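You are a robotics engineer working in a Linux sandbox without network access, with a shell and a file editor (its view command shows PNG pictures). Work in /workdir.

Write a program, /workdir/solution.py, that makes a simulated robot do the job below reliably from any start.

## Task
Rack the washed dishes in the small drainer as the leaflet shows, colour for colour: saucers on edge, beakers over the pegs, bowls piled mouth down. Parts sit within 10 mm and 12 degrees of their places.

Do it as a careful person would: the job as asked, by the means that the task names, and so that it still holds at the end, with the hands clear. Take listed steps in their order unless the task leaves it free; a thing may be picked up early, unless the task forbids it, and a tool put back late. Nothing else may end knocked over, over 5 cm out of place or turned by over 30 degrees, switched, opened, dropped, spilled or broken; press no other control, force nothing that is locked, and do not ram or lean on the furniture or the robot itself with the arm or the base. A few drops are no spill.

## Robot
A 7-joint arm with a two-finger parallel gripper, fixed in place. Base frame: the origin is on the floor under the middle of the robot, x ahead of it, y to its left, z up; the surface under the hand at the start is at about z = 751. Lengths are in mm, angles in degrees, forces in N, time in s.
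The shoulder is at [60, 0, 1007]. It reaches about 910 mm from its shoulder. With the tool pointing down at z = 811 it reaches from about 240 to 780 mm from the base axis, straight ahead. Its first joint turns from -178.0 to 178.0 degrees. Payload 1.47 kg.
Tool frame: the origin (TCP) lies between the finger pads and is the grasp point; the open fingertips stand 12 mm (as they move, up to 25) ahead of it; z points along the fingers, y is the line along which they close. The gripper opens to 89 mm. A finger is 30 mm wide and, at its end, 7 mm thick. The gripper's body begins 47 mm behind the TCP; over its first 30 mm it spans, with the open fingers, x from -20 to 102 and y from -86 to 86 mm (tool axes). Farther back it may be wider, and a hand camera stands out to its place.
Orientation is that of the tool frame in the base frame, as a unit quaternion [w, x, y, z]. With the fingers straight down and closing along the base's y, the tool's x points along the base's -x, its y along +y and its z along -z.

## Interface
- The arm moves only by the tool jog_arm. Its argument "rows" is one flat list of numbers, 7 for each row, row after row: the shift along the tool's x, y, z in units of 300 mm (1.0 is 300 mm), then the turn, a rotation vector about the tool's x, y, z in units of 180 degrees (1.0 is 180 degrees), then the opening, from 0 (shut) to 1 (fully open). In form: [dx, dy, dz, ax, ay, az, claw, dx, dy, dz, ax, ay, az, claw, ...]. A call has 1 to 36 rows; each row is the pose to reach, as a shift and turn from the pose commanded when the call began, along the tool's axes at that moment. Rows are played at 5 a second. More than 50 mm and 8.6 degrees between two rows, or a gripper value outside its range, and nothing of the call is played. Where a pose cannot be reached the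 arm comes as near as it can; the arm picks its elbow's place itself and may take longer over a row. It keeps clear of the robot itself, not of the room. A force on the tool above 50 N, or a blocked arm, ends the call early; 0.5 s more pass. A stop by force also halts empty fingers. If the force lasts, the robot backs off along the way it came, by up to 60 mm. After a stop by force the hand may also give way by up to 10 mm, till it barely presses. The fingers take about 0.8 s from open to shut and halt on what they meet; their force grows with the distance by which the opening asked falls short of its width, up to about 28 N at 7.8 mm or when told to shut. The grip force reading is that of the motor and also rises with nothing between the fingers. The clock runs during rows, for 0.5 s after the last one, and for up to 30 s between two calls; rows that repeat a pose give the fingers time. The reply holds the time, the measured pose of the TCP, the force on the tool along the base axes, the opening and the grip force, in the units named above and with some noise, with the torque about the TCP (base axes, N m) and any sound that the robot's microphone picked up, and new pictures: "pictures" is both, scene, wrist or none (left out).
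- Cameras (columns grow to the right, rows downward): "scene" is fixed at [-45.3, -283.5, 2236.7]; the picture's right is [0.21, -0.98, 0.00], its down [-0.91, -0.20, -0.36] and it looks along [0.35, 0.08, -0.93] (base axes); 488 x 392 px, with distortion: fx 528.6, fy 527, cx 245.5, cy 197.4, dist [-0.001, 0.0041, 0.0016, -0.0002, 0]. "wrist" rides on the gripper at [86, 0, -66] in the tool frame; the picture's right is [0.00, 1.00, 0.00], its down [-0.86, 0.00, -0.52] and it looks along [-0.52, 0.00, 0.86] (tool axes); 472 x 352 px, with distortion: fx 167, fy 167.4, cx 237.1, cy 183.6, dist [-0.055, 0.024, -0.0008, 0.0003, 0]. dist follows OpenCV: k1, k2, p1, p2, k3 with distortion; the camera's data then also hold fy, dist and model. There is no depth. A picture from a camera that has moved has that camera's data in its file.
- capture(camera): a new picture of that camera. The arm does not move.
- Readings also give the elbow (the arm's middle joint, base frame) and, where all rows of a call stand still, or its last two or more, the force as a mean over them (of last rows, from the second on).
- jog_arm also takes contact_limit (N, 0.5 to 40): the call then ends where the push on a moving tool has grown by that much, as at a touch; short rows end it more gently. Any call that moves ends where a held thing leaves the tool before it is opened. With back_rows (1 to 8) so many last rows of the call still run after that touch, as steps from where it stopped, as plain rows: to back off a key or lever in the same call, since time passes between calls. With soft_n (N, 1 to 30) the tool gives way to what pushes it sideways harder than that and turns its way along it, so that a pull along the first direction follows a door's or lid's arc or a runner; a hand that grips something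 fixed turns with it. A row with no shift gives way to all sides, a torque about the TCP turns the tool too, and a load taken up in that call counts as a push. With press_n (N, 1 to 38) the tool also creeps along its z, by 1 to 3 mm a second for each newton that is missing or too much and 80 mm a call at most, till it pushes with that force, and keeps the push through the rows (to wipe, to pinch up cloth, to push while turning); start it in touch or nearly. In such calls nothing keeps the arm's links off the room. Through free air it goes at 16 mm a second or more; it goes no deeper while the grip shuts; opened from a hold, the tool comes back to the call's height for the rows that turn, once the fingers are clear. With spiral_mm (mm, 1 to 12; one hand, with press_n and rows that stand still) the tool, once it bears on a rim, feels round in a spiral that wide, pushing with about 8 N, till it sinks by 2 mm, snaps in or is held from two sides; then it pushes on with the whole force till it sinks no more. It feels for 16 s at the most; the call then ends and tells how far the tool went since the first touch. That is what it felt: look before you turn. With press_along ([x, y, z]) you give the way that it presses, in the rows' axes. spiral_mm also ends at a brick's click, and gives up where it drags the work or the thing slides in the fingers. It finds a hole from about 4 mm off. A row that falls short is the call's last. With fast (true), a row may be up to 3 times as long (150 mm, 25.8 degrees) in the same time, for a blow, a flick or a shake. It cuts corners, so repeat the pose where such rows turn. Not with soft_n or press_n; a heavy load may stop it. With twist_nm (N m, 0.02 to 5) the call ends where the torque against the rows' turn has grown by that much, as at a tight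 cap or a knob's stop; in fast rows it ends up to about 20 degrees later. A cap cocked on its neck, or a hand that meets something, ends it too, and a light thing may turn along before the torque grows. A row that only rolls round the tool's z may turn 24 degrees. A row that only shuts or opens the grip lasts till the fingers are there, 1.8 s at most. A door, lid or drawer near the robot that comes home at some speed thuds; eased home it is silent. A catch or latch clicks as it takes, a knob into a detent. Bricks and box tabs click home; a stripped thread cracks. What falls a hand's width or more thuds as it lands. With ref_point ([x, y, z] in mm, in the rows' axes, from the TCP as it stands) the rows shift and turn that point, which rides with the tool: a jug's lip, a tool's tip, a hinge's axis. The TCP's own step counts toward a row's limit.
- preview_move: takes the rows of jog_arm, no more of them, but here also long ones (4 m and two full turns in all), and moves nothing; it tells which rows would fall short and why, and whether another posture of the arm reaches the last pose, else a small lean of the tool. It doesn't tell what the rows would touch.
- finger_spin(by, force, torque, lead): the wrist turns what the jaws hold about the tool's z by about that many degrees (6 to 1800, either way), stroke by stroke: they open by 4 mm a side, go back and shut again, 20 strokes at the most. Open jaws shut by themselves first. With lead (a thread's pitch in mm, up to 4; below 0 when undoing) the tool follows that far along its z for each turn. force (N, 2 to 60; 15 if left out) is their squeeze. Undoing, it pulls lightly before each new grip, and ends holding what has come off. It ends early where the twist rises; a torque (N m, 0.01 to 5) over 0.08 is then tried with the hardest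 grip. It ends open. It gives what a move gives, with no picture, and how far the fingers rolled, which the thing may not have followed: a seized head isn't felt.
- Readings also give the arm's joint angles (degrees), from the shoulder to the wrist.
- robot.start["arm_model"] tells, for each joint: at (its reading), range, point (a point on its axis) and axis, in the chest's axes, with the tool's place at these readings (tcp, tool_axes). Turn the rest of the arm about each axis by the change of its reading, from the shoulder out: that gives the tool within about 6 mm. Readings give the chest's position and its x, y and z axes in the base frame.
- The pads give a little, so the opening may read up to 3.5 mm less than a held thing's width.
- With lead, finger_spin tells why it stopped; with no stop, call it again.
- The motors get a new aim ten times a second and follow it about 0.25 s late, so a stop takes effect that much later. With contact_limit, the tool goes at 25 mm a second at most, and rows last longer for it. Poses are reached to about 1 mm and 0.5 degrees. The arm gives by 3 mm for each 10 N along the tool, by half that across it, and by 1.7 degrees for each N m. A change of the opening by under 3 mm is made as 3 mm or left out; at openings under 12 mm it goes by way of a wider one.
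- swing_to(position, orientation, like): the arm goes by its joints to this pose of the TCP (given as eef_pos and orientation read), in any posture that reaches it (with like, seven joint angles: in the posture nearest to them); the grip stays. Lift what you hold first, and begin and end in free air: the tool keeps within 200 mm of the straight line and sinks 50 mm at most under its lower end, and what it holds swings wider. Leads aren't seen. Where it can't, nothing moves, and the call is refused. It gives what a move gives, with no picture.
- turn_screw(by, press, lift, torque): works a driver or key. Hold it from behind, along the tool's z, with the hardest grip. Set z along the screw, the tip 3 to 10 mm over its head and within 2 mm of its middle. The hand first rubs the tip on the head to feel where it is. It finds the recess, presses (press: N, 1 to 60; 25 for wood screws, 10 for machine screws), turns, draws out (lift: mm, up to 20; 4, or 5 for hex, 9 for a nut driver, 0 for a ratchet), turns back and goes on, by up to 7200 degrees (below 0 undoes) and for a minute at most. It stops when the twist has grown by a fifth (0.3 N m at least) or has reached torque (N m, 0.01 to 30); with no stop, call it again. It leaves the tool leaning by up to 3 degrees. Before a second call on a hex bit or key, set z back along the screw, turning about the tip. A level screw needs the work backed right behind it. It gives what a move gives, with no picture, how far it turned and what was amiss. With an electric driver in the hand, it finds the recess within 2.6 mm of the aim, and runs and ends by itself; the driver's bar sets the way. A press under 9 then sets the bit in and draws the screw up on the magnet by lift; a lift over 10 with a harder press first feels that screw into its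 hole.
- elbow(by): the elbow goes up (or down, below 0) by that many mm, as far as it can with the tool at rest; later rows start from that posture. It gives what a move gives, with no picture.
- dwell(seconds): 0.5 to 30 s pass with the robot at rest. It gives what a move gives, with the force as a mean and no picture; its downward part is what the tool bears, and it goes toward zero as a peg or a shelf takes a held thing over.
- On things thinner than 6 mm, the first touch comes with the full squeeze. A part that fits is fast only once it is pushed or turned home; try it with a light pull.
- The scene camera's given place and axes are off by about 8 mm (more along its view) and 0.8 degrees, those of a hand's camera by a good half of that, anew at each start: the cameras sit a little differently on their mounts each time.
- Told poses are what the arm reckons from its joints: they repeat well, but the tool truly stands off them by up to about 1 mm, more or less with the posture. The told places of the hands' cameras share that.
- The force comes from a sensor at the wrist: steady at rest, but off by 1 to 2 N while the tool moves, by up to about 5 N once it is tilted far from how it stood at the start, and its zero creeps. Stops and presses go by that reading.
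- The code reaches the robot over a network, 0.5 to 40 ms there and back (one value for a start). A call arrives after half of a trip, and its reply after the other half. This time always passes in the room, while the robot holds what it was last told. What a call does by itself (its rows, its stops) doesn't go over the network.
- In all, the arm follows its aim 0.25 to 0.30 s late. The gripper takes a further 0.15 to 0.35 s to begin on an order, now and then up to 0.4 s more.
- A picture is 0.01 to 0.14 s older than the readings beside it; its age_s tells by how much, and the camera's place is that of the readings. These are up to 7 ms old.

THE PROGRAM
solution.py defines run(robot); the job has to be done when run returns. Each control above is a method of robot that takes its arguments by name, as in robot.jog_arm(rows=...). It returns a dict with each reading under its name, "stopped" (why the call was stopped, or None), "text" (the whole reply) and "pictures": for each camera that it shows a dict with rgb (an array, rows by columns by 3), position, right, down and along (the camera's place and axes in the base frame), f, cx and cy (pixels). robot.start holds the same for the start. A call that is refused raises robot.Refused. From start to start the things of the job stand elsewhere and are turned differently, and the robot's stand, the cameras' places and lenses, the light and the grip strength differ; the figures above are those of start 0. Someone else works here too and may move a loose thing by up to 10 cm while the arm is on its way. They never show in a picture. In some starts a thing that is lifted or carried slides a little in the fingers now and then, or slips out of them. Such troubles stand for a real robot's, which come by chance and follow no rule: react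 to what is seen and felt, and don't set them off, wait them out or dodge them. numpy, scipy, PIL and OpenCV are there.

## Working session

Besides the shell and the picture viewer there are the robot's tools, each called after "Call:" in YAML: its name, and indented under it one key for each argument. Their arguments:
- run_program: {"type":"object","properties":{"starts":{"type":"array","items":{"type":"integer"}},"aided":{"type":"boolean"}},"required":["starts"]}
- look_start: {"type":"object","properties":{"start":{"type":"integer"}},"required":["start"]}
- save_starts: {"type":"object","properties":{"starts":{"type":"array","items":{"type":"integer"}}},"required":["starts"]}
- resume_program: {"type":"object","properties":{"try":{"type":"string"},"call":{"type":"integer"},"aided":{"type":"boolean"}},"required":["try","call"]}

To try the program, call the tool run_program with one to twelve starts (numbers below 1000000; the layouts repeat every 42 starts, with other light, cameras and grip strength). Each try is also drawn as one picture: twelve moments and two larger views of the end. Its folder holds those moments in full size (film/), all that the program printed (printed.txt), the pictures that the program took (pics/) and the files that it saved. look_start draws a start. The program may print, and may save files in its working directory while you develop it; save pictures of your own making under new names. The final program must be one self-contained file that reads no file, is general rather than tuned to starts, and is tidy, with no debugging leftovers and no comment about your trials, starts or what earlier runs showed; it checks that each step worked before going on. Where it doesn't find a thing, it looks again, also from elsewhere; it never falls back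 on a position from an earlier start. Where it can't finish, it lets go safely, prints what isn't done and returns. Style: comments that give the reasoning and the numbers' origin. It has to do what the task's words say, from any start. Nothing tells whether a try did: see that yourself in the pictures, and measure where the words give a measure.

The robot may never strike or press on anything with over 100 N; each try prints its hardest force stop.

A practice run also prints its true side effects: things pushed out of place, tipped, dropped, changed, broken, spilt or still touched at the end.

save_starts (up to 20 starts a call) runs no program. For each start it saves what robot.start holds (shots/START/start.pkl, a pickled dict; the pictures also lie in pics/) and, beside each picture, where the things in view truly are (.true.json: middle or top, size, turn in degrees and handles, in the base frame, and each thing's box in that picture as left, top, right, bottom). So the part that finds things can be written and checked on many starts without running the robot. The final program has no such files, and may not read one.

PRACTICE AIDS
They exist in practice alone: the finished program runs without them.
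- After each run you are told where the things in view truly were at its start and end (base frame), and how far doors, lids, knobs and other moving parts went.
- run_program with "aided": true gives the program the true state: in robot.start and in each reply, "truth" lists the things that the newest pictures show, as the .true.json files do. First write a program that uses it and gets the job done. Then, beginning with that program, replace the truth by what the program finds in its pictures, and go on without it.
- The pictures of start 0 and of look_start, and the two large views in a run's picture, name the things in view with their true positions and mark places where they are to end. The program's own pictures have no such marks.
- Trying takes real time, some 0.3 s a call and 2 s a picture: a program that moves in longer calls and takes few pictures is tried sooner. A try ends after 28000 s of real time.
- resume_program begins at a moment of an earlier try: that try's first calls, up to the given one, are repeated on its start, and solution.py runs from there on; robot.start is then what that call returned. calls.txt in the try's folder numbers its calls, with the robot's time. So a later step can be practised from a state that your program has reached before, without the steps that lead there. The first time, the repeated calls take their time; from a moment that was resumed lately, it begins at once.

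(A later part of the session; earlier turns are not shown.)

Call:
run_program:
  starts: [907456,165683,273660,723547,526618,607571,901723,44631,728600,303162,957902,758149]

```text
start 907456: the program ran to its end; ended at 438 s after 302 calls; force stops 0; side effects: none; picture: runs/038_start907456/film.png
truly, at the start (base frame, mm): small steel drainer middle [392.0, 79.0, 799.0], turned -76.0 degrees; orange saucer middle [260.0, 459.0, 771.0], turned -76.0 degrees; green saucer middle [293.0, 323.0, 771.0], turned -36.0 degrees; orange saucer middle [437.0, 358.0, 771.0], turned 4.0 degrees; green saucer middle [404.0, 494.0, 771.0], turned 44.0 degrees; blue beaker middle [589.0, -135.0, 797.0], turned -78.0 degrees; blue beaker middle [607.0, -221.0, 797.0], turned -53.0 degrees; blue beaker middle [625.0, -307.0, 797.0], turned -28.0 degrees; blue beaker middle [528.0, -328.0, 797.0], turned -3.0 degrees; white dip bowl middle [487.0, -185.0, 781.0], turned -78.0 degrees; red dip bowl middle [381.0, -195.0, 781.0], turned -78.0 degrees; yellow dip bowl middle [415.0, -325.0, 781.0], turned -78.0 degrees; cream tray middle [499.0, -244.0, 761.0], turned -78.0 degrees
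truly, at the end (base frame, mm): small steel drainer middle [392.0, 79.0, 799.0], turned -76.0 degrees; orange saucer middle [322.0, 124.0, 823.0], turned -166.0 degrees; green saucer middle [313.0, 161.0, 822.0], turned -164.0 degrees; orange saucer middle [303.0, 198.0, 822.0], turned 10.0 degrees; green saucer middle [331.0, 87.0, 822.0], turned 13.0 degrees; blue beaker middle [415.0, 218.0, 817.0], turned 27.0 degrees; blue beaker middle [436.0, 134.0, 817.0], turned 82.0 degrees; blue beaker middle [476.0, -33.0, 817.0], turned 32.0 degrees; blue beaker middle [456.0, 51.0, 817.0], turned -5.0 degrees; white dip bowl middle [361.0, -23.0, 801.0], turned -48.0 degrees; red dip bowl middle [361.0, -23.0, 814.0], turned -48.0 degrees; yellow dip bowl middle [361.0, -23.0, 827.0], turned -33.0 degrees; grey tray middle [348.0, 408.0, 761.0], turned -76.0 degrees; cream tray middle [499.0, -244.0, 761.0], turned -78.0 degrees
Setback: the blue beaker doesn't show where it was
All dishes are racked.

start 165683: the program ran to its end; ended at 441 s after 303 calls; force stops 0; side effects: none; picture: runs/038_start165683/film.png
truly, at the start (base frame, mm): small steel drainer middle [429.0, -18.0, 787.0], turned -83.0 degrees; orange saucer middle [342.0, 374.0, 759.0], turned -83.0 degrees; green saucer middle [359.0, 235.0, 759.0], turned -43.0 degrees; orange saucer middle [506.0, 253.0, 759.0], turned -3.0 degrees; green saucer middle [489.0, 392.0, 759.0], turned 37.0 degrees; blue beaker middle [607.0, -246.0, 785.0], turned -83.0 degrees; blue beaker middle [618.0, -333.0, 785.0], turned -58.0 degrees; blue beaker middle [628.0, -420.0, 785.0], turned -33.0 degrees; blue beaker middle [529.0, -432.0, 785.0], turned -8.0 degrees; white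 dip bowl middle [501.0, -287.0, 769.0], turned -83.0 degrees; red dip bowl middle [395.0, -287.0, 769.0], turned -83.0 degrees; yellow dip bowl middle [417.0, -420.0, 769.0], turned -83.0 degrees; cream tray middle [508.0, -346.0, 749.0], turned -83.0 degrees
truly, at the end (base frame, mm): small steel drainer middle [429.0, -18.0, 787.0], turned -83.0 degrees; orange saucer middle [363.0, 34.0, 810.0], turned -172.0 degrees; green saucer middle [359.0, 72.0, 811.0], turned -170.0 degrees; orange saucer middle [354.0, 110.0, 810.0], turned 4.0 degrees; green saucer middle [368.0, -3.0, 810.0], turned 6.0 degrees; blue beaker middle [468.0, 117.0, 805.0], turned 7.0 degrees; blue beaker middle [478.0, 32.0, 805.0], turned -13.0 degrees; blue beaker middle [500.0, -140.0, 805.0], turned -3.0 degrees; blue beaker middle [489.0, -54.0, 805.0], turned 7.0 degrees; white dip bowl middle [386.0, -116.0, 789.0], turned -68.0 degrees; red dip bowl middle [386.0, -117.0, 802.0], turned -68.0 degrees; yellow dip bowl middle [386.0, -116.0, 815.0], turned -53.0 degrees; grey tray middle [424.0, 313.0, 749.0], turned -83.0 degrees; cream tray middle [508.0, -346.0, 749.0], turned -83.0 degrees
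Setback: the red bowl doesn't show where it was
All dishes are racked.

start 273660: the program ran to its end; ended at 426 s after 283 calls; force stops 0; side effects: none; picture: runs/038_start273660/film.png
truly, at the start (base frame, mm): small steel drainer middle [396.0, -58.0, 792.0], turned -92.0 degrees; orange saucer middle [374.0, 343.0, 764.0], turned -92.0 degrees; green saucer middle [368.0, 203.0, 764.0], turned -52.0 degrees; orange saucer middle [516.0, 197.0, 764.0], turned -12.0 degrees; green saucer middle [522.0, 337.0, 764.0], turned 28.0 degrees; blue beaker middle [532.0, -335.0, 791.0], turned -95.0 degrees; blue beaker middle [524.0, -423.0, 791.0], turned -70.0 degrees; blue beaker middle [516.0, -510.0, 791.0], turned -45.0 degrees; blue beaker middle [417.0, -502.0, 791.0], turned -20.0 degrees; white dip bowl middle [420.0, -353.0, 775.0], turned -95.0 degrees; red dip bowl middle [315.0, -332.0, 775.0], turned -95.0 degrees; yellow dip bowl middle [309.0, -466.0, 775.0], turned -95.0 degrees; cream tray middle [414.0, -413.0, 754.0], turned -95.0 degrees
truly, at the end (base frame, mm): small steel drainer middle [396.0, -58.0, 792.0], turned -92.0 degrees; orange saucer middle [342.0, 4.0, 816.0], turned 178.0 degrees; green saucer middle [343.0, 43.0, 816.0], turned 179.0 degrees; orange saucer middle [345.0, 80.0, 816.0], turned -6.0 degrees; green saucer middle [340.0, -33.0, 816.0], turned -3.0 degrees; blue beaker middle [458.0, 68.0, 811.0], turned 10.0 degrees; blue beaker middle [454.0, -17.0, 811.0], turned -29.0 degrees; blue beaker middle [447.0, -190.0, 811.0], turned 0.0 degrees; blue beaker middle [451.0, -103.0, 811.0], turned -4.0 degrees; white dip bowl middle [338.0, -147.0, 795.0], turned -83.0 degrees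; red dip bowl middle [339.0, -148.0, 808.0], turned -83.0 degrees; yellow dip bowl middle [339.0, -147.0, 821.0], turned -61.0 degrees; grey tray middle [445.0, 270.0, 754.0], turned -92.0 degrees; cream tray middle [414.0, -413.0, 754.0], turned -95.0 degrees
All dishes are racked.

start 723547: the program ran to its end; ended at 456 s after 309 calls; force stops 0; side effects: none; picture: runs/038_start723547/film.png
truly, at the start (base frame, mm): small steel drainer middle [415.0, -56.0, 793.0], turned -89.0 degrees; orange saucer middle [369.0, 344.0, 765.0], turned -89.0 degrees; green saucer middle [371.0, 204.0, 765.0], turned -49.0 degrees; orange saucer middle [519.0, 206.0, 765.0], turned -9.0 degrees; green saucer middle [517.0, 346.0, 765.0], turned 31.0 degrees; blue beaker middle [569.0, -300.0, 792.0], turned -89.0 degrees; blue beaker middle [570.0, -388.0, 792.0], turned -64.0 degrees; blue beaker middle [572.0, -476.0, 792.0], turned -39.0 degrees; blue beaker middle [472.0, -478.0, 792.0], turned -14.0 degrees; white dip bowl middle [459.0, -330.0, 776.0], turned -89.0 degrees; red dip bowl middle [353.0, -320.0, 776.0], turned -89.0 degrees; yellow dip bowl middle [361.0, -454.0, 776.0], turned -89.0 degrees; grey tray middle [444.0, 275.0, 755.0], turned -89.0 degrees
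truly, at the end (base frame, mm): small steel drainer middle [415.0, -56.0, 793.0], turned -89.0 degrees; orange saucer middle [356.0, 3.0, 816.0], turned -177.0 degrees; green saucer middle [354.0, 42.0, 817.0], turned 1.0 degrees; orange saucer middle [354.0, 79.0, 816.0], turned -3.0 degrees; green saucer middle [357.0, -35.0, 816.0], turned 0.0 degrees; blue beaker middle [467.0, 74.0, 812.0], turned 1.0 degrees; blue beaker middle [469.0, -11.0, 812.0], turned -19.0 degrees; blue beaker middle [473.0, -183.0, 812.0], turned -6.0 degrees; blue beaker middle [471.0, -97.0, 812.0], turned 0.0 degrees; white dip bowl middle [362.0, -149.0, 796.0], turned -77.0 degrees; red dip bowl middle [361.0, -149.0, 809.0], turned -74.0 degrees; yellow dip bowl middle [362.0, -148.0, 822.0], turned -59.0 degrees; grey tray middle [444.0, 275.0, 755.0], turned -89.0 degrees; cream tray middle [460.0, -390.0, 755.0], turned -89.0 degrees
Setback: stopped in row 5: the held thing left the tool; the commanded pose is now the measured one
All dishes are racked.

start 526618: the program ran to its end; ended at 457 s after 306 calls; force stops 0; side effects: none; picture: runs/038_start526618/film.png
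truly, at the start (base frame, mm): small steel drainer middle [277.0, 352.0, 789.0], turned -38.0 degrees; orange saucer middle [-62.0, 572.0, 761.0], turned -39.0 degrees; green saucer middle [46.0, 483.0, 761.0], turned 1.0 degrees; orange saucer middle [140.0, 598.0, 761.0], turned 41.0 degrees; green saucer middle [31.0, 686.0, 761.0], turned 81.0 degrees; blue beaker middle [560.0, 310.0, 788.0], turned -35.0 degrees; blue beaker middle [632.0, 259.0, 788.0], turned -10.0 degrees; blue beaker middle [704.0, 208.0, 788.0], turned 15.0 degrees; blue beaker middle [646.0, 127.0, 788.0], turned 40.0 degrees; white dip bowl middle [519.0, 204.0, 772.0], turned -35.0 degrees; red dip bowl middle [448.0, 125.0, 772.0], turned -35.0 degrees; yellow dip bowl middle [561.0, 52.0, 772.0], turned -35.0 degrees; grey tray middle [39.0, 585.0, 751.0], turned -39.0 degrees
truly, at the end (base frame, mm): small steel drainer middle [277.0, 352.0, 789.0], turned -38.0 degrees; orange saucer middle [194.0, 344.0, 812.0], turned -132.0 degrees; green saucer middle [164.0, 367.0, 812.0], turned -127.0 degrees; orange saucer middle [133.0, 390.0, 813.0], turned 49.0 degrees; green saucer middle [223.0, 320.0, 813.0], turned 50.0 degrees; blue beaker middle [210.0, 475.0, 808.0], turned 70.0 degrees; blue beaker middle [277.0, 423.0, 808.0], turned 109.0 degrees; blue beaker middle [412.0, 318.0, 808.0], turned 60.0 degrees; blue beaker middle [345.0, 370.0, 808.0], turned 40.0 degrees; white dip bowl middle [315.0, 253.0, 792.0], turned -20.0 degrees; red dip bowl middle [317.0, 252.0, 805.0], turned -7.0 degrees; yellow dip bowl middle [315.0, 254.0, 818.0], turned 10.0 degrees; grey tray middle [39.0, 585.0, 751.0], turned -39.0 degrees; cream tray middle [568.0, 169.0, 751.0],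 turned -35.0 degrees
Setback: the blue beaker doesn't show where it was
All dishes are racked.

start 607571: the program ran to its end; ended at 452 s after 305 calls; force stops 0; side effects: none; picture: runs/038_start607571/film.png
truly, at the start (base frame, mm): small steel drainer middle [467.0, 252.0, 798.0], turned -54.0 degrees; orange saucer middle [198.0, 551.0, 770.0], turned -54.0 degrees; green saucer middle [281.0, 439.0, 770.0], turned -14.0 degrees; orange saucer middle [400.0, 526.0, 770.0], turned 26.0 degrees; green saucer middle [317.0, 639.0, 770.0], turned 66.0 degrees; blue beaker middle [745.0, 114.0, 797.0], turned -56.0 degrees; blue beaker middle [794.0, 41.0, 797.0], turned -31.0 degrees; blue beaker middle [843.0, -32.0, 797.0], turned -6.0 degrees; blue beaker middle [760.0, -88.0, 797.0], turned 19.0 degrees; white dip bowl middle [669.0, 29.0, 781.0], turned -56.0 degrees; red dip bowl middle [575.0, -20.0, 781.0], turned -56.0 degrees; yellow dip bowl middle [655.0, -128.0, 781.0], turned -56.0 degrees
truly, at the end (base frame, mm): small steel drainer middle [467.0, 252.0, 798.0], turned -54.0 degrees; orange saucer middle [385.0, 267.0, 821.0], turned -141.0 degrees; green saucer middle [361.0, 296.0, 822.0], turned -139.0 degrees; orange saucer middle [339.0, 327.0, 821.0], turned 32.0 degrees; green saucer middle [407.0, 236.0, 821.0], turned 35.0 degrees; blue beaker middle [434.0, 389.0, 817.0], turned 19.0 degrees; blue beaker middle [485.0, 320.0, 817.0], turned 59.0 degrees; blue beaker middle [588.0, 183.0, 817.0], turned -21.0 degrees; blue beaker middle [537.0, 251.0, 817.0], turned 4.0 degrees; white dip bowl middle [477.0, 148.0, 801.0], turned -41.0 degrees; red dip bowl middle [478.0, 147.0, 814.0], turned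 -100.0 degrees; yellow dip bowl middle [478.0, 146.0, 827.0], turned -27.0 degrees; grey tray middle [299.0, 539.0, 760.0], turned -54.0 degrees
Setback: the yellow bowl doesn't show where it was
All dishes are racked.

start 901723: the program ran to its end; ended at 420 s after 285 calls; force stops 0; side effects: none; picture: runs/038_start901723/film.png
truly, at the start (base frame, mm): small steel drainer middle [419.0, 222.0, 794.0], turned -55.0 degrees; orange saucer middle [157.0, 528.0, 766.0], turned -55.0 degrees; green saucer middle [238.0, 413.0, 766.0], turned -15.0 degrees; orange saucer middle [359.0, 498.0, 766.0], turned 25.0 degrees; green saucer middle [279.0, 612.0, 766.0], turned 65.0 degrees; blue beaker middle [698.0, 94.0, 792.0], turned -58.0 degrees; blue beaker middle [745.0, 20.0, 792.0], turned -33.0 degrees; blue beaker middle [792.0, -55.0, 792.0], turned -8.0 degrees; blue beaker middle [707.0, -108.0, 792.0], turned 17.0 degrees; white dip bowl middle [620.0, 12.0, 776.0], turned -58.0 degrees; red dip bowl middle [524.0, -35.0, 776.0], turned -58.0 degrees; yellow dip bowl middle [600.0, -145.0, 776.0], turned -58.0 degrees; grey tray middle [258.0, 513.0, 756.0], turned -55.0 degrees
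truly, at the end (base frame, mm): small steel drainer middle [419.0, 222.0, 794.0], turned -55.0 degrees; orange saucer middle [337.0, 238.0, 817.0], turned -144.0 degrees; green saucer middle [314.0, 269.0, 817.0], turned -143.0 degrees; orange saucer middle [293.0, 301.0, 817.0], turned 31.0 degrees; green saucer middle [358.0, 207.0, 817.0], turned 34.0 degrees; blue beaker middle [389.0, 359.0, 812.0], turned 31.0 degrees; blue beaker middle [440.0, 290.0, 812.0], turned 13.0 degrees; blue beaker middle [539.0, 149.0, 812.0], turned 7.0 degrees; blue beaker middle [488.0, 219.0, 812.0], turned 37.0 degrees; white dip bowl middle [427.0, 116.0, 796.0], turned -41.0 degrees; red dip bowl middle [427.0, 116.0, 809.0], turned -40.0 degrees; yellow dip bowl middle [427.0, 115.0, 822.0], turned -28.0 degrees; grey tray middle [258.0, 513.0, 756.0], turned -55.0 degrees; cream tray middle [652.0, -39.0, 756.0], turned -58.0 degrees
All dishes are racked.

start 44631: the program ran to its end; ended at 424 s after 282 calls; force stops 0; side effects: none; picture: runs/038_start44631/film.png
truly, at the start (base frame, mm): small steel drainer middle [386.0, 344.0, 785.0], turned -57.0 degrees; orange saucer middle [137.0, 660.0, 757.0], turned -57.0 degrees; green saucer middle [213.0, 542.0, 757.0], turned -17.0 degrees; orange saucer middle [337.0, 622.0, 757.0], turned 23.0 degrees; green saucer middle [262.0, 740.0, 757.0], turned 63.0 degrees; blue beaker middle [649.0, 202.0, 784.0], turned -57.0 degrees; blue beaker middle [697.0, 128.0, 784.0], turned -32.0 degrees; blue beaker middle [745.0, 55.0, 784.0], turned -7.0 degrees; blue beaker middle [661.0, 0.0, 784.0], turned 18.0 degrees; white dip bowl middle [572.0, 119.0, 768.0], turned -57.0 degrees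; red dip bowl middle [477.0, 71.0, 768.0], turned -57.0 degrees; yellow dip bowl middle [555.0, -38.0, 768.0], turned -57.0 degrees; cream tray middle [605.0, 68.0, 747.0], turned -57.0 degrees
truly, at the end (base frame, mm): small steel drainer middle [386.0, 344.0, 785.0], turned -57.0 degrees; orange saucer middle [305.0, 364.0, 809.0], turned -147.0 degrees; green saucer middle [284.0, 395.0, 808.0], turned -144.0 degrees; orange saucer middle [264.0, 427.0, 809.0], turned 30.0 degrees; green saucer middle [326.0, 332.0, 809.0], turned 32.0 degrees; blue beaker middle [364.0, 483.0, 804.0], turned 48.0 degrees; blue beaker middle [410.0, 410.0, 804.0], turned 88.0 degrees; blue beaker middle [503.0, 266.0, 804.0], turned 39.0 degrees; blue beaker middle [457.0, 339.0, 804.0], turned 93.0 degrees; white dip bowl middle [389.0, 238.0, 788.0], turned -42.0 degrees; red dip bowl middle [391.0, 237.0, 801.0], turned -42.0 degrees; yellow dip bowl middle [389.0, 237.0, 814.0], turned -26.0 degrees; grey tray middle [237.0, 641.0, 747.0], turned -57.0 degrees; cream tray middle [605.0, 68.0, 747.0], turned -57.0 degrees
All dishes are racked.

start 728600: the program ran to its end; ended at 480 s after 329 calls; force stops 0; side effects: none; picture: runs/038_start728600/film.png
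truly, at the start (base frame, mm): small steel drainer middle [307.0, 337.0, 785.0], turned -40.0 degrees; orange saucer middle [-26.0, 562.0, 757.0], turned -40.0 degrees; green saucer middle [82.0, 473.0, 757.0], turned 0.0 degrees; orange saucer middle [176.0, 587.0, 757.0], turned 40.0 degrees; green saucer middle [68.0, 676.0, 757.0], turned 80.0 degrees; blue beaker middle [611.0, 280.0, 784.0], turned -43.0 degrees; blue beaker middle [676.0, 220.0, 784.0], turned -18.0 degrees; blue beaker middle [741.0, 161.0, 784.0], turned 7.0 degrees; blue beaker middle [673.0, 87.0, 784.0], turned 32.0 degrees; white dip bowl middle [557.0, 180.0, 768.0], turned -43.0 degrees; red dip bowl middle [477.0, 110.0, 768.0], turned -43.0 degrees; yellow dip bowl middle [579.0, 24.0, 768.0], turned -43.0 degrees; cream tray middle [602.0, 140.0, 747.0], turned -43.0 degrees
truly, at the end (base frame, mm): small steel drainer middle [307.0, 337.0, 785.0], turned -40.0 degrees; orange saucer middle [223.0, 331.0, 808.0], turned -131.0 degrees; green saucer middle [194.0, 355.0, 808.0], turned -128.0 degrees; orange saucer middle [165.0, 380.0, 809.0], turned 47.0 degrees; green saucer middle [252.0, 306.0, 808.0], turned 45.0 degrees; blue beaker middle [243.0, 462.0, 804.0], turned 62.0 degrees; blue beaker middle [309.0, 407.0, 804.0], turned 103.0 degrees; blue beaker middle [441.0, 298.0, 804.0], turned 38.0 degrees; blue beaker middle [375.0, 353.0, 804.0], turned 32.0 degrees; white dip bowl middle [342.0, 236.0, 788.0], turned -11.0 degrees; red dip bowl middle [342.0, 237.0, 801.0], turned -25.0 degrees; yellow dip bowl middle [343.0, 237.0, 814.0], turned -13.0 degrees; grey tray middle [75.0, 574.0, 747.0], turned -40.0 degrees; cream tray middle [602.0, 140.0, 747.0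], turned -43.0 degrees
Setback: the green saucer doesn't show where it was
Setback: stopped in row 7: the arm was blocked (arm near the robot's body); the commanded pose is now the measured one
All dishes are racked.

start 303162: the program ran to its end; ended at 419 s after 283 calls; force stops 0; side effects: none; picture: runs/038_start303162/film.png
truly, at the start (base frame, mm): small steel drainer middle [384.0, 356.0, 786.0], turned -53.0 degrees; orange saucer middle [111.0, 651.0, 758.0], turned -53.0 degrees; green saucer middle [195.0, 539.0, 758.0], turned -13.0 degrees; orange saucer middle [313.0, 629.0, 758.0], turned 27.0 degrees; green saucer middle [229.0, 740.0, 758.0], turned 67.0 degrees; blue beaker middle [653.0, 250.0, 785.0], turned -53.0 degrees; blue beaker middle [706.0, 180.0, 785.0], turned -28.0 degrees; blue beaker middle [759.0, 110.0, 785.0], turned -3.0 degrees; blue beaker middle [680.0, 49.0, 785.0], turned 22.0 degrees; white dip bowl middle [582.0, 161.0, 769.0], turned -53.0 degrees; red dip bowl middle [490.0, 107.0, 769.0], turned -53.0 degrees; yellow dip bowl middle [576.0, 3.0, 769.0], turned -53.0 degrees; grey tray middle [212.0, 640.0, 748.0], turned -53.0 degrees
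truly, at the end (base frame, mm): small steel drainer middle [384.0, 356.0, 786.0], turned -53.0 degrees; orange saucer middle [301.0, 369.0, 810.0], turned -142.0 degrees; green saucer middle [278.0, 399.0, 810.0], turned -139.0 degrees; orange saucer middle [255.0, 429.0, 809.0], turned 35.0 degrees; green saucer middle [325.0, 339.0, 809.0], turned 35.0 degrees; blue beaker middle [351.0, 492.0, 805.0], turned 52.0 degrees; blue beaker middle [402.0, 424.0, 805.0], turned 91.0 degrees; blue beaker middle [507.0, 286.0, 805.0], turned 117.0 degrees; blue beaker middle [455.0, 354.0, 805.0], turned 97.0 degrees; white dip bowl middle [396.0, 250.0, 789.0], turned -37.0 degrees; red dip bowl middle [396.0, 250.0, 802.0], turned -37.0 degrees; yellow dip bowl middle [396.0, 250.0, 815.0], turned -23.0 degrees; grey tray middle [212.0, 640.0, 748.0], turned -53.0 degrees; cream tray middle [618.0, 113.0, 748.0], turned -53.0 degrees
All dishes are racked.

start 957902: the program ran to its end; ended at 429 s after 283 calls; force stops 0; side effects: none; picture: runs/038_start957902/film.png
truly, at the start (base frame, mm): small steel drainer middle [335.0, 405.0, 789.0], turned -33.0 degrees; orange saucer middle [-20.0, 593.0, 761.0], turned -33.0 degrees; green saucer middle [97.0, 516.0, 761.0], turned 7.0 degrees; orange saucer middle [178.0, 639.0, 761.0], turned 47.0 degrees; green saucer middle [61.0, 716.0, 761.0], turned 87.0 degrees; blue beaker middle [613.0, 384.0, 788.0], turned -33.0 degrees; blue beaker middle [687.0, 336.0, 788.0], turned -8.0 degrees; blue beaker middle [761.0, 288.0, 788.0], turned 17.0 degrees; blue beaker middle [706.0, 204.0, 788.0], turned 42.0 degrees; white dip bowl middle [577.0, 277.0, 772.0], turned -33.0 degrees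; red dip bowl middle [509.0, 195.0, 772.0], turned -33.0 degrees; yellow dip bowl middle [624.0, 127.0, 772.0], turned -33.0 degrees; cream tray middle [627.0, 244.0, 751.0], turned -33.0 degrees
truly, at the end (base frame, mm): small steel drainer middle [335.0, 405.0, 789.0], turned -33.0 degrees; orange saucer middle [254.0, 390.0, 812.0], turned -124.0 degrees; green saucer middle [221.0, 411.0, 812.0], turned -120.0 degrees; orange saucer middle [190.0, 432.0, 813.0], turned 54.0 degrees; green saucer middle [285.0, 369.0, 812.0], turned 55.0 degrees; blue beaker middle [259.0, 523.0, 808.0], turned 68.0 degrees; blue beaker middle [331.0, 476.0, 808.0], turned 97.0 degrees; blue beaker middle [474.0, 382.0, 808.0], turned 36.0 degrees; blue beaker middle [402.0, 429.0, 808.0], turned 42.0 degrees; white dip bowl middle [382.0, 310.0, 792.0], turned -17.0 degrees; red dip bowl middle [382.0, 310.0, 805.0], turned -18.0 degrees; yellow dip bowl middle [382.0, 310.0, 818.0], turned -3.0 degrees; grey tray middle [79.0, 616.0, 751.0], turned -33.0 degrees; cream tray middle [627.0, 244.0, 751.0], turned -33.0 degrees
All dishes are racked.

start 758149: the program ran to its end; ended at 417 s after 285 calls; force stops 0; side effects: none; picture: runs/038_start758149/film.png
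truly, at the start (base frame, mm): small steel drainer middle [412.0, 268.0, 796.0], turned -50.0 degrees; orange saucer middle [126.0, 551.0, 768.0], turned -50.0 degrees; green saucer middle [215.0, 443.0, 768.0], turned -10.0 degrees; orange saucer middle [329.0, 538.0, 768.0], turned 30.0 degrees; green saucer middle [239.0, 646.0, 768.0], turned 70.0 degrees; blue beaker middle [691.0, 162.0, 794.0], turned -54.0 degrees; blue beaker middle [743.0, 92.0, 794.0], turned -29.0 degrees; blue beaker middle [795.0, 21.0, 794.0], turned -4.0 degrees; blue beaker middle [715.0, -39.0, 794.0], turned 21.0 degrees; white dip bowl middle [619.0, 75.0, 778.0], turned -54.0 degrees; red dip bowl middle [526.0, 21.0, 778.0], turned -54.0 degrees; yellow dip bowl middle [611.0, -83.0, 778.0], turned -54.0 degrees; grey tray middle [227.0, 544.0, 757.0], turned -50.0 degrees
truly, at the end (base frame, mm): small steel drainer middle [412.0, 268.0, 796.0], turned -50.0 degrees; orange saucer middle [328.0, 277.0, 819.0], turned -139.0 degrees; green saucer middle [304.0, 307.0, 819.0], turned -139.0 degrees; orange saucer middle [280.0, 336.0, 819.0], turned 36.0 degrees; green saucer middle [353.0, 249.0, 819.0], turned 39.0 degrees; blue beaker middle [371.0, 404.0, 814.0], turned 36.0 degrees; blue beaker middle [428.0, 338.0, 814.0], turned 91.0 degrees; blue beaker middle [537.0, 205.0, 814.0], turned 12.0 degrees; blue beaker middle [482.0, 271.0, 814.0], turned 21.0 degrees; white dip bowl middle [428.0, 163.0, 798.0], turned -38.0 degrees; red dip bowl middle [429.0, 163.0, 811.0], turned -38.0 degrees; yellow dip bowl middle [429.0, 163.0, 824.0], turned -9.0 degrees; grey tray middle [227.0, 544.0, 757.0], turned -50.0 degrees; cream tray middle [654.0, 26.0, 757.0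], turned -54.0 degrees
All dishes are racked.
```

```bash
cd /workdir && cat src/p*.py | cmp - solution.py && echo same; cmp solution.py v/final_candidate2.py && echo same2; wc -l solution.py; ls runs | tail -15; ls runs/038_start728600; cat runs/038_start728600/printed.txt; grep -n -i "block" -B3 -A6 runs/038_start728600/calls.txt | cut -c1-260
```

```text
same
same2
1401 solution.py
037_start1078
037_start1081
037_start1089
038_start165683
038_start273660
038_start303162
038_start44631
038_start526618
038_start607571
038_start723547
038_start728600
038_start758149
038_start901723
038_start907456
038_start957902
calls.txt
film
film.png
pics
printed.txt
solution.py
Setback: the green saucer doesn't show where it was
Setback: stopped in row 7: the arm was blocked (arm near the robot's body); the commanded pose is now the measured one
All dishes are racked.
```

View /workdir/runs/038_start728600/film.png

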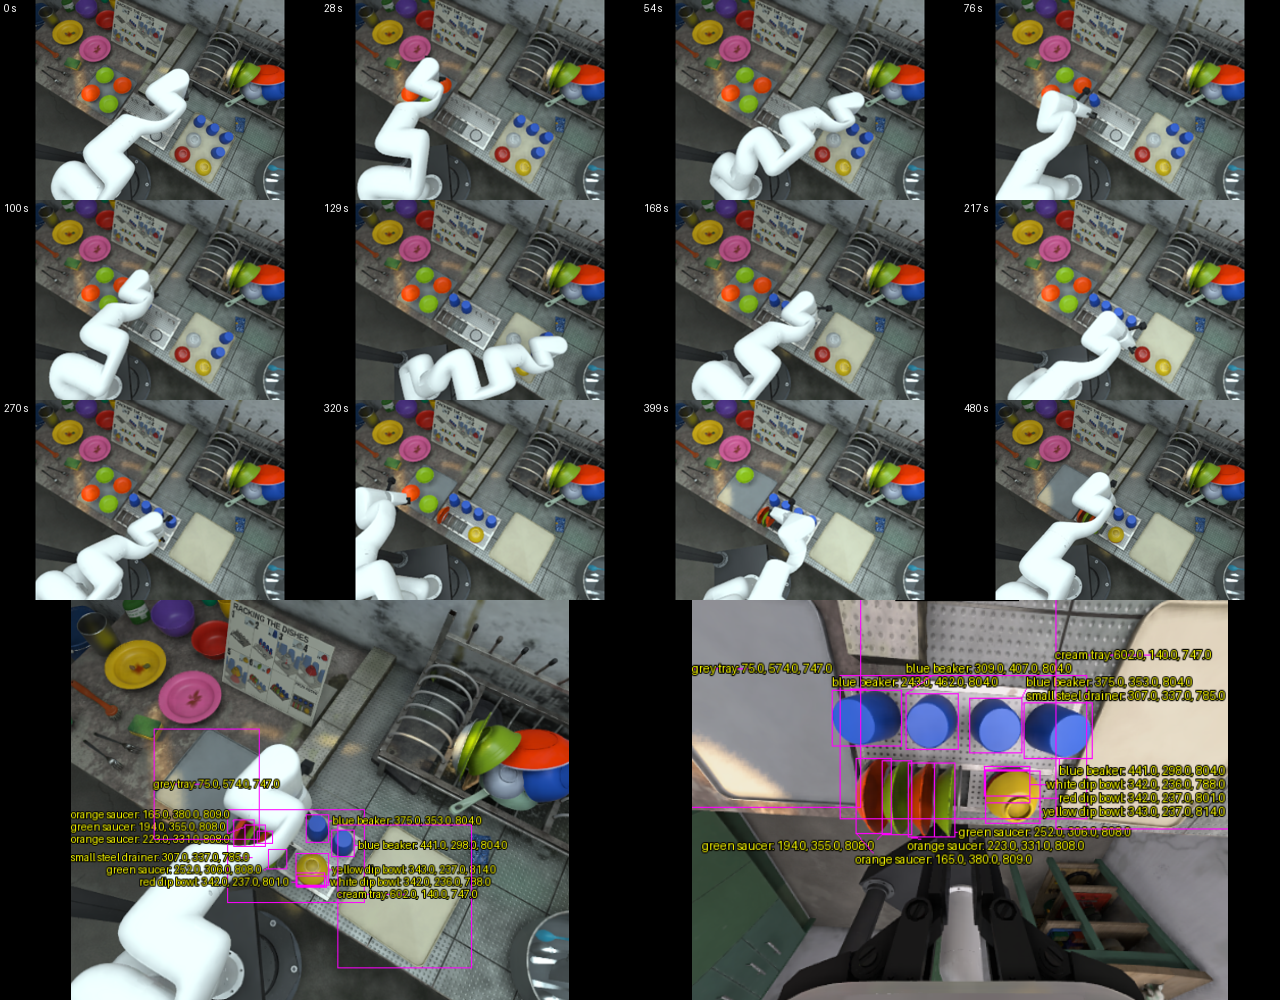

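```bash
cd /workdir && head -5 runs/038_start728600/calls.txt | cut -c1-300; wc -l runs/038_start728600/calls.txt; tail -60 runs/038_start728600/calls.txt | cut -c1-160; ls runs/038_start728600/film runs/038_start728600/pics | head -150 | tr '\n' ' '
```

```text
1 3.6 s swing_to
2 5.0 s jog_arm
3 5.0 s capture
4 6.8 s jog_arm
5 6.8 s capture
329 runs/038_start728600/calls.txt
270 398.0 s jog_arm
271 399.1 s jog_arm
272 399.1 s capture
273 399.9 s jog_arm
274 404.2 s jog_arm
275 404.3 s capture
276 405.0 s jog_arm
277 407.0 s jog_arm
278 408.3 s jog_arm
279 408.4 s preview_move
280 412.3 s jog_arm
281 412.3 s capture
282 414.9 s jog_arm
283 414.9 s capture
284 415.1 s preview_move
285 419.3 s jog_arm
286 419.3 s capture
287 421.9 s jog_arm
288 421.9 s capture
289 422.3 s preview_move
290 424.6 s jog_arm
291 425.9 s jog_arm
292 426.0 s preview_move
293 428.1 s jog_arm
294 428.2 s capture
295 430.7 s jog_arm
296 430.7 s capture
297 431.5 s jog_arm
298 433.9 s swing_to
299 433.9 s preview_move
300 437.0 s jog_arm
301 437.0 s capture
302 439.6 s jog_arm
303 439.6 s capture
304 439.9 s preview_move
305 444.0 s jog_arm
306 444.0 s capture
307 446.6 s jog_arm
308 446.6 s capture
309 447.0 s preview_move
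310 450.8 s jog_arm
311 450.8 s capture
312 452.9 s jog_arm
313 454.5 s jog_arm
314 462.3 s jog_arm
315 463.1 s jog_arm
316 463.1 s capture
317 463.9 s jog_arm
318 468.2 s jog_arm
319 468.2 s capture
320 469.0 s jog_arm
321 470.5 s jog_arm
322 471.9 s jog_arm
323 471.9 s preview_move
324 474.7 s jog_arm
325 474.7 s capture
326 477.3 s jog_arm
327 477.3 s capture
328 478.2 s jog_arm
329 479.5 s swing_to
runs/038_start728600/film: 00_0s.png 01_28s.png 02_54s.png 03_76s.png 04_100s.png 05_129s.png 06_168s.png 07_217s.png 08_270s.png 09_320s.png 10_399s.png 11_480s.png  runs/038_start728600/pics: 000_scene.json 000_scene.png 000_wrist.json 000_wrist.png 003_wrist.json 003_wrist.png 006_wrist.json 006_wrist.png 008_wrist.json 008_wrist.png 011_wrist.json 011_wrist.png 013_wrist.json 013_wrist.png 016_wrist.json 016_wrist.png 018_wrist.json 018_wrist.png 022_wrist.json 022_wrist.png 024_wrist.json 024_wrist.png 030_wrist.json 030_wrist.png 032_wrist.json 032_wrist.png 036_wrist.json 036_wrist.png 038_wrist.json 038_wrist.png 042_wrist.json 042_wrist.png 047_wrist.json 047_wrist.png 050_wrist.json 050_wrist.png 058_wrist.json 058_wrist.png 060_wrist.json 060_wrist.png 064_wrist.json 064_wrist.png 066_wrist.json 066_wrist.png 070_wrist.json 070_wrist.png 076_wrist.json 076_wrist.png 079_wrist.json 079_wrist.png 086_wrist.json 086_wrist.png 089_wrist.json 089_wrist.png 092_wrist.json 092_wrist.png 096_wrist.json 096_wrist.png 099_wrist.json 099_wrist.png 104_wrist.json 104_wrist.png 108_wrist.json 108_wrist.png 114_wrist.json 114_wrist.png 117_wrist.json 117_wrist.png 120_wrist.json 120_wrist.png 122_wrist.json 122_wrist.png 126_wrist.json 126_wrist.png 131_wrist.json 131_wrist.png 134_wrist.json 134_wrist.png 141_wrist.json 141_wrist.png 143_wrist.json 143_wrist.png 146_wrist.json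 146_wrist.png 148_wrist.json 148_wrist.png 152_wrist.json 152_wrist.png 156_wrist.json 156_wrist.png 160_wrist.json 160_wrist.png 166_wrist.json 166_wrist.png 168_wrist.json 168_wrist.png 173_wrist.json 173_wrist.png 175_wrist.json 175_wrist.png 179_wrist.json 179_wrist.png 184_wrist.json 184_wrist.png 187_wrist.json 187_wrist.png 193_wrist.json 193_wrist.png 195_wrist.json 195_wrist.png 200_wrist.json 200_wrist.png 202_wrist.json 202_wrist.png 207_wrist.json 207_wrist.png 211_wrist.json 211_wrist.png 214_wrist.json 214_wrist.png 221_wrist.json 221_wrist.png 223_wrist.json 223_wrist.png 226_wrist.json 226_wrist.png 228_wrist.json 228_wrist.png 233_wrist.json 233_wrist.png 237_wrist.json 237_wrist.png 241_wrist.json 241_wrist.png 247_wrist.json 
```

```bash
cd /workdir && wc -l src/*; cat src/p0_head.py src/p1*.py
```

```text
  146 src/p0_head.py
  195 src/p1_view.py
  295 src/p2_dish.py
  229 src/p3_arm.py
  112 src/p4_plan.py
  424 src/p5_job.py
 1401 total
"""Rack the washed dishes in the small drainer, as the leaflet shows.

The drainer is found by its dark ring and measured by the holes in its plate,
which also calibrate the hand's camera. Dishes are measured by laying their
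outlines on two pictures. Each one is looked at again just before the grip, in
the hand, and after it has been set down by touch. Whatever has been moved, has
slipped or sits badly is looked for afresh and racked again.

Lengths are in mm, angles in degrees and forces in N.
"""
from collections import namedtuple
from contextlib import contextmanager, suppress
from functools import cached_property
from itertools import combinations, cycle, islice, product

import cv2
import numpy as np
from scipy import ndimage
from scipy.optimize import least_squares
from scipy.spatial import cKDTree
from scipy.spatial.transform import Rotation

X, Y, Z = np.eye(3)

# The drainer's build, triangulated from close pictures. Its frame has the origin in the
# middle of the plate's top, x from the hoops toward the ring, and y toward the pegs.
PLATE_HALF = (175, 106)
PLATE_HEIGHT = 24  # over the counter
TRAY_FLOOR = 4 - PLATE_HEIGHT  # the trays stand on the same counter, and are 4 thick
HOLE_PITCH = 11.0
HOLES = np.array(
    [(-154.8 + HOLE_PITCH * i, -1.9 + HOLE_PITCH * j, 0) for i in range(29) for j in range(9)]
    + [(26.2 + HOLE_PITCH * i, -84.9 + HOLE_PITCH * j, 0) for i in range(13) for j in range(6)])
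RING, RING_RADIUS, RING_HEIGHT = np.array([92.0, -54.0, 0.0]), 33, 9
PEGS, PEG_ROW, PEG_WIDTH, PEG_HEIGHT = (-129, -43, 43, 129), 56, 36, 62
HOOPS, HOOP_ROW, HOOP_WIDTH, HOOP_HEIGHT = (-152, -114, -76, -38, 0), -58, 86, 65
# The big rack behind its ring half, triangulated likewise: its front, the top of its load, and
# how far that load may stick out (a pan's handle does by 60). The leaflet stands beside it.
RACK_FRONT, RACK_TOP, RACK_OVERHANG, LEAFLET_FRONT = 300, 250, 65, 345

# The dishes' sizes, from their outlines in such pictures, and what follows for the hand.
Shape = namedtuple("Shape", [
    "name", "radius", "height",
    "wall",       # (radius, height from the middle) of the conical wall at its foot and mouth
    "foot_ring",  # its inner and outer radius, if there is one
    "resting",    # whether the mouth is up (1) or down (-1) on the tray
    "opening",    # the fingers' gap round it: just wide enough, as neighbours stand close
    "held",       # the gaps at which the fingers have it, by its width where it is gripped
    "lead",       # the straight run that takes the fingers onto it and off it
    "drop"])      # the height over its place at which it clears peg, pile or hoops
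BEAKER = Shape("beaker", 34, 78, wall=((25.6, -37.5), (33.7, 39)), foot_ring=(),
               resting=-1, opening=76, held=(50, 68), lead=50, drop=80)
BOWL = Shape("bowl", 46, 48, wall=((28.2, -13.8), (45.9, 23)), foot_ring=(16.5, 21),
             resting=-1, opening=54, held=(34, 43), lead=30, drop=50)
SAUCER = Shape("saucer", 58, 25, wall=((36, -12.5), (58.3, 10.8)), foot_ring=(),
               resting=1, opening=14, held=(1.5, 9), lead=35, drop=95)

# The leaflet's steps in their order: shape, colour, middle and the way that the mouth faces.
# Piled bowls nest 13 apart. Saucers stand midway between two hoops, hollow toward the
# bowls, and sink into the plate's 72 wide well till their middles are 45.5 over it.
LEAFLET = ([(BEAKER, "blue", (x, PEG_ROW, BEAKER.height / 2), -Z) for x in PEGS]
           + [(BOWL, colour, RING + (23 + 13 * k) * Z, -Z)
              for k, colour in enumerate(("white", "red", "yellow"))]
           + [(SAUCER, colour, (x + 19, HOOP_ROW, 45.5), X)
              for x, colour in zip(HOOPS, ("orange", "green", "orange", "green"))])
IN_PLACE = (8, 10)  # the task's 10 mm and 12 degrees, less what a measurement may be off
COUNTER = 751  # its stated height, good enough to look for the ring; the plate gives the true one


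def unit(v):
    return np.asarray(v, float) / max(np.linalg.norm(v), 1e-9)


def turn(axis, degrees):
    return Rotation.from_rotvec(unit(axis) * np.radians(degrees)).as_matrix()


def level(degrees):
    """The level unit vector with this heading."""
    return np.array([np.cos(np.radians(degrees)), np.sin(np.radians(degrees)), 0.0])


def heading(v):
    """The direction of a vector as seen from above."""
    return np.degrees(np.arctan2(v[1], v[0]))


def spokes(count):
    """So many level unit vectors, evenly round the circle."""
    angles = np.linspace(0, 2 * np.pi, count, endpoint=False)
    return np.column_stack([np.cos(angles), np.sin(angles), np.zeros(count)])


def dotted(a, b, spacing):
    """Points from a to b, ends included, no farther apart than spacing."""
    length = np.linalg.norm(np.subtract(b, a), axis=-1).max()
    return np.linspace(a, b, int(length / spacing) + 2)


def tipping(a, b):
    """The rotation vector of the shortest turn from direction a to direction b."""
    across = np.cross(a, b)
    return unit(across) * np.arctan2(np.linalg.norm(across), a @ b)


def angle_between(a, b):
    return np.degrees(np.arccos(np.clip(unit(a) @ unit(b), -1, 1)))


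def axes_along(z, x):
    """Axes with this z, and their x as near to the given one as can be."""
    z = unit(z)
    y = unit(np.cross(z, x))
    return np.column_stack([np.cross(y, z), y, z])


class Pose:
    """A frame: its origin p and its axes, the columns of R."""

    def __init__(self, p, R):
        self.p, self.R = np.array(p, float), np.array(R, float)

    def out(self, points):
        """From this frame's coordinates to those outside it."""
        return np.asarray(points, float) @ self.R.T + self.p

    def into(self, points):
        """From the coordinates outside this frame to its own."""
        return (np.asarray(points, float) - self.p) @ self.R

    def shifted(self, by):
        return Pose(self.p + by, self.R)

    def backed(self, mm):
        """The pose drawn back along its own z."""
        return self.shifted(-mm * self.R[:, 2])

    def at_height(self, z):
        return Pose([*self.p[:2], z], self.R)

    def near(self, other, mm, degrees):
        twist = Rotation.from_matrix(self.R.T @ other.R).magnitude()
        return np.linalg.norm(self.p - other.p) < mm and np.degrees(twist) < degrees


ORIGIN = Pose(np.zeros(3), np.eye(3))


# ---------------------------------------------------------------- cameras

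class View:
    """A picture with its camera.

    mount corrects the camera's told place: a shift (mm) and a rotation
    vector (radians), both in the camera's own axes.
    """

    def __init__(self, picture, mount=np.zeros(6)):
        self.rgb = np.asarray(picture["rgb"], np.float32)
        self.focal = np.array([picture["f"], picture.get("fy", picture["f"])])
        self.centre = np.array([picture["cx"], picture["cy"]])
        self.dist = np.array(picture.get("dist", np.zeros(5)), float)
        self.told = Pose(picture["position"], np.column_stack(
            [picture["right"], picture["down"], picture["along"]]))
        self.remount(mount)

    def remount(self, mount):
        self.eye = Pose(self.told.out(mount[:3]),
                        self.told.R @ Rotation.from_rotvec(mount[3:]).as_matrix())

    def project(self, points):
        """Pixels of base-frame points; what is behind the camera lands far outside."""
        local = self.eye.into(points)
        depth = np.maximum(local[..., 2], 1e-3)
        x, y = (np.clip(local[..., k] / depth, -4, 4) for k in (0, 1))
        k1, k2, p1, p2, k3 = self.dist
        r2 = np.minimum(x * x + y * y, 4)  # the lens model holds only to the corners
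        radial = 1 + r2 * (k1 + r2 * (k2 + r2 * k3))
        bent = np.stack([x * radial + 2 * p1 * x * y + p2 * (r2 + 2 * x * x),
                         y * radial + p1 * (r2 + 2 * y * y) + 2 * p2 * x * y], -1)
        return bent * self.focal + self.centre

    def rays(self, pixels):
        """Unit lines of sight through pixels, in the base frame."""
        bent = (np.asarray(pixels, float).reshape(-1, 1, 2) - self.centre) / self.focal
        flat = cv2.undistortPointsIter(bent, np.eye(3), self.dist, None, None,
                                       (cv2.TERM_CRITERIA_COUNT, 30, 0)).reshape(-1, 2)
        rays = np.column_stack([flat, np.ones(len(flat))]) @ self.eye.R.T
        return rays / np.linalg.norm(rays, axis=1, keepdims=True)

    def inside(self, pixels, margin=2):
        size = np.array(self.rgb.shape[1::-1])
        return np.all((pixels >= margin) & (pixels <= size - 1 - margin), axis=-1)

    def plan(self, middle, half, step):
        """A level square grid round middle: its points, and their pixels."""
        ticks = np.arange(-half, half + step / 2, step)
        points = middle + ticks[None, :, None] * X + ticks[:, None, None] * Y
        return points, self.project(points)


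def sample(image, pixels):
    """The image at a two-dimensional array of pixels."""
    return cv2.remap(image, pixels.astype(np.float32), None, cv2.INTER_LINEAR,
                     borderMode=cv2.BORDER_REPLICATE)


def blur(image, sigma):
    return cv2.GaussianBlur(image, (0, 0), sigma)


def log_grey(view):
    """Brightness on a scale on which contrasts don't depend on the light."""
    return np.log(view.rgb.mean(axis=2) + 10)


# ---------------------------------------------------------------- seeing the drainer

ENOUGH_HOLES = 40  # an eighth of them: more than fall on the pattern by chance


def find_rings(view, height):
    """(contrast, place) of what looks like the drainer's dark ring, best first."""
    step = 3.0
    points, pixels = view.plan(np.array([200.0, 0.0, height]), 750, step)  # all within reach
    grey = sample(log_grey(view), pixels)

    def at(radius, angle):
        by = np.round(level(angle) * radius / step).astype(int)
        return np.roll(grey, (-by[1], -by[0]), (0, 1))

    # 12 mm from the ring is four pixels of the scene camera: bright plate, clear of any blur.
    contrasts = [np.minimum(at(RING_RADIUS - 12, angle), at(RING_RADIUS + 12, angle))
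                 - np.minimum.reduce([at(RING_RADIUS + d, angle) for d in (-step, 0, step)])
                 for angle in range(0, 360, 20)]
    # Three quarters of the way round have to be dark; a finger may hide the rest.
    score = np.sort(contrasts, axis=0)[4] * view.inside(pixels)
    peaks = (score == ndimage.maximum_filter(score, 15)) & (score > 0.12)
    return sorted(zip(score[peaks], points[peaks]), key=lambda ring: -ring[0])


def ring_seen(view, drainer):
    """The share of the ring that shows dark where this pose of the drainer puts it."""
    radii = RING_RADIUS + np.array([-12, 0, 12])
    points = drainer.out(RING + RING_HEIGHT / 2 * Z + radii[:, None, None] * spokes(24))
    inner, wall, outer = sample(view.rgb, view.project(points)).mean(axis=2)
    return np.mean(wall < 0.7 * np.minimum(inner, outer))


def find_holes(view, middle):
    """Small dark spots on the level of middle: places, pixels and contrasts."""
    points, pixels = view.plan(middle, 310, 1.0)  # from the ring to the plate's far corner
    grey = sample(log_grey(view), pixels)
    smooth = blur(grey, 1.2)
    # A hole is darker than all eight of its sides; a wire or an edge is not.
    sides = [np.roll(smooth, by, (0, 1)) for by in
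             ((5, 0), (-5, 0), (0, 5), (0, -5), (4, 4), (4, -4), (-4, 4), (-4, -4))]
    contrast = np.minimum.reduce(sides) - smooth
    spot = blur(grey, 3.5) - blur(grey, 1.6)
    peaks = (spot == ndimage.maximum_filter(spot, 7)) & (contrast > 0.04) & view.inside(pixels, 5)
    rows, cols = (index + 6 for index in np.nonzero(peaks[6:-6, 6:-6]))
    places = points[rows, cols]
    for k, (dr, dc) in enumerate(((0, 1), (1, 0))):  # the top of a parabola through the peak
        before, peak, after = (spot[rows + n * dr, cols + n * dc] for n in (-1, 0, 1))
        places[:, k] += 0.5 * (after - before) / np.maximum(2 * peak - before - after, 1e-6)
    return places, view.project(places), contrast[rows, cols]


def match_holes(view, middle):
    """Lay the drainer's hole pattern on the picture, whichever way it is turned.

    Returns the drainer's pose, the matched holes of the pattern and their
    pixels, or None.
    """
    places, pixels, contrast = find_holes(view, middle)
    if len(places) < ENOUGH_HOLES:
        return None
    # Neighbouring holes give the rows' direction, and by their spacing the
    # plate's height. The counter's dimples are faint and so count for little.
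    a, b = cKDTree(places).query_pairs(HOLE_PITCH * 1.2, output_type="ndarray").T
    links = places[a] - places[b]
    lengths = np.linalg.norm(links, axis=1)
    weights = np.minimum(np.minimum(contrast[a], contrast[b]), 0.3) ** 2
    weights *= lengths > HOLE_PITCH * 0.8
    phases = np.exp(4j * np.arctan2(links[:, 1], links[:, 0]))
    weights *= np.cos(np.angle(phases) - np.angle(weights @ phases)) > 0.8
    if np.count_nonzero(weights) < 30:
        return None
    yaw = np.degrees(np.angle(weights @ phases)) / 4
    order = np.argsort(lengths)
    pitch = lengths[order][np.searchsorted(np.cumsum(weights[order]), weights.sum() / 2)]

    candidates = []
    strength = np.repeat(np.minimum(contrast, 0.15), len(HOLES))
    for stretch in (0.99, 1.0, 1.01):  # the median spacing is good to a hundredth
        spots = view.eye.p + (places - view.eye.p) * stretch * HOLE_PITCH / pitch
        for quarter in range(4):
            # Every pairing of a spot with a hole votes for a place of the drainer.
            guess = Pose([*middle[:2], spots[0, 2]], turn(Z, yaw + 90 * quarter))
            shifts = (guess.into(spots)[:, None] - HOLES).reshape(-1, 3)
            votes, edges, _ = np.histogram2d(shifts[:, 0], shifts[:, 1], 400,
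                                             [[-200, 200]] * 2, weights=strength)
            votes = blur(votes, 1.3)
            peaks = (votes == ndimage.maximum_filter(votes, 7)) & (votes > 0.85 * votes.max())
            for i, j in zip(*np.nonzero(peaks)):
                # One row off, the pattern fits nearly as well; the ring settles that.
                pose = Pose(guess.out([edges[i] + 0.5, edges[j] + 0.5, 0]), guess.R)
                candidates.append((votes[i, j] * (1 + 0.3 * ring_seen(view, pose)), pose, spots))
    if not candidates:
        return None
    _, pose, scaled = max(candidates, key=lambda candidate: candidate[0])
    local = pose.into(scaled)[:, :2]
    pattern = cKDTree(HOLES[:, :2])
    for within in (2.5, 2.0, 1.2):  # an affine fit takes up what the camera's tilt is off
        gaps, nearest = pattern.query(local)
        good = gaps < within
        if good.sum() < ENOUGH_HOLES:
            return None
        terms = np.column_stack([local, np.ones(len(local))])
        local = terms @ np.linalg.lstsq(terms[good], HOLES[nearest[good], :2], rcond=None)[0]
    return pose, HOLES[nearest[good]], pixels[good]


def calibrate(sightings, guess):
    """The drainer's pose and the hand camera's mount that explain all sightings.

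    Returns both, and the median miss (pixels) of the sighting that agrees least.
    """
    def unpack(v):
        return Pose(guess.p + v[:3], turn(Z, v[3]) @ guess.R), np.r_[v[4:7], np.radians(v[7:])]

    def misses(v):
        pose, mount = unpack(v)
        for view, holes, pixels in sightings:
            view.remount(mount)
            yield view.project(pose.out(holes)) - pixels

    # The mount is stated to be off by about 5 mm and half a degree.
    best = least_squares(lambda v: np.concatenate([*misses(v), v[4:7] / 5, v[7:] / 0.5], axis=None),
                         np.zeros(10), loss="soft_l1", f_scale=0.7).x
    return (*unpack(best), max(np.median(np.hypot(*miss.T)) for miss in misses(best)))
```

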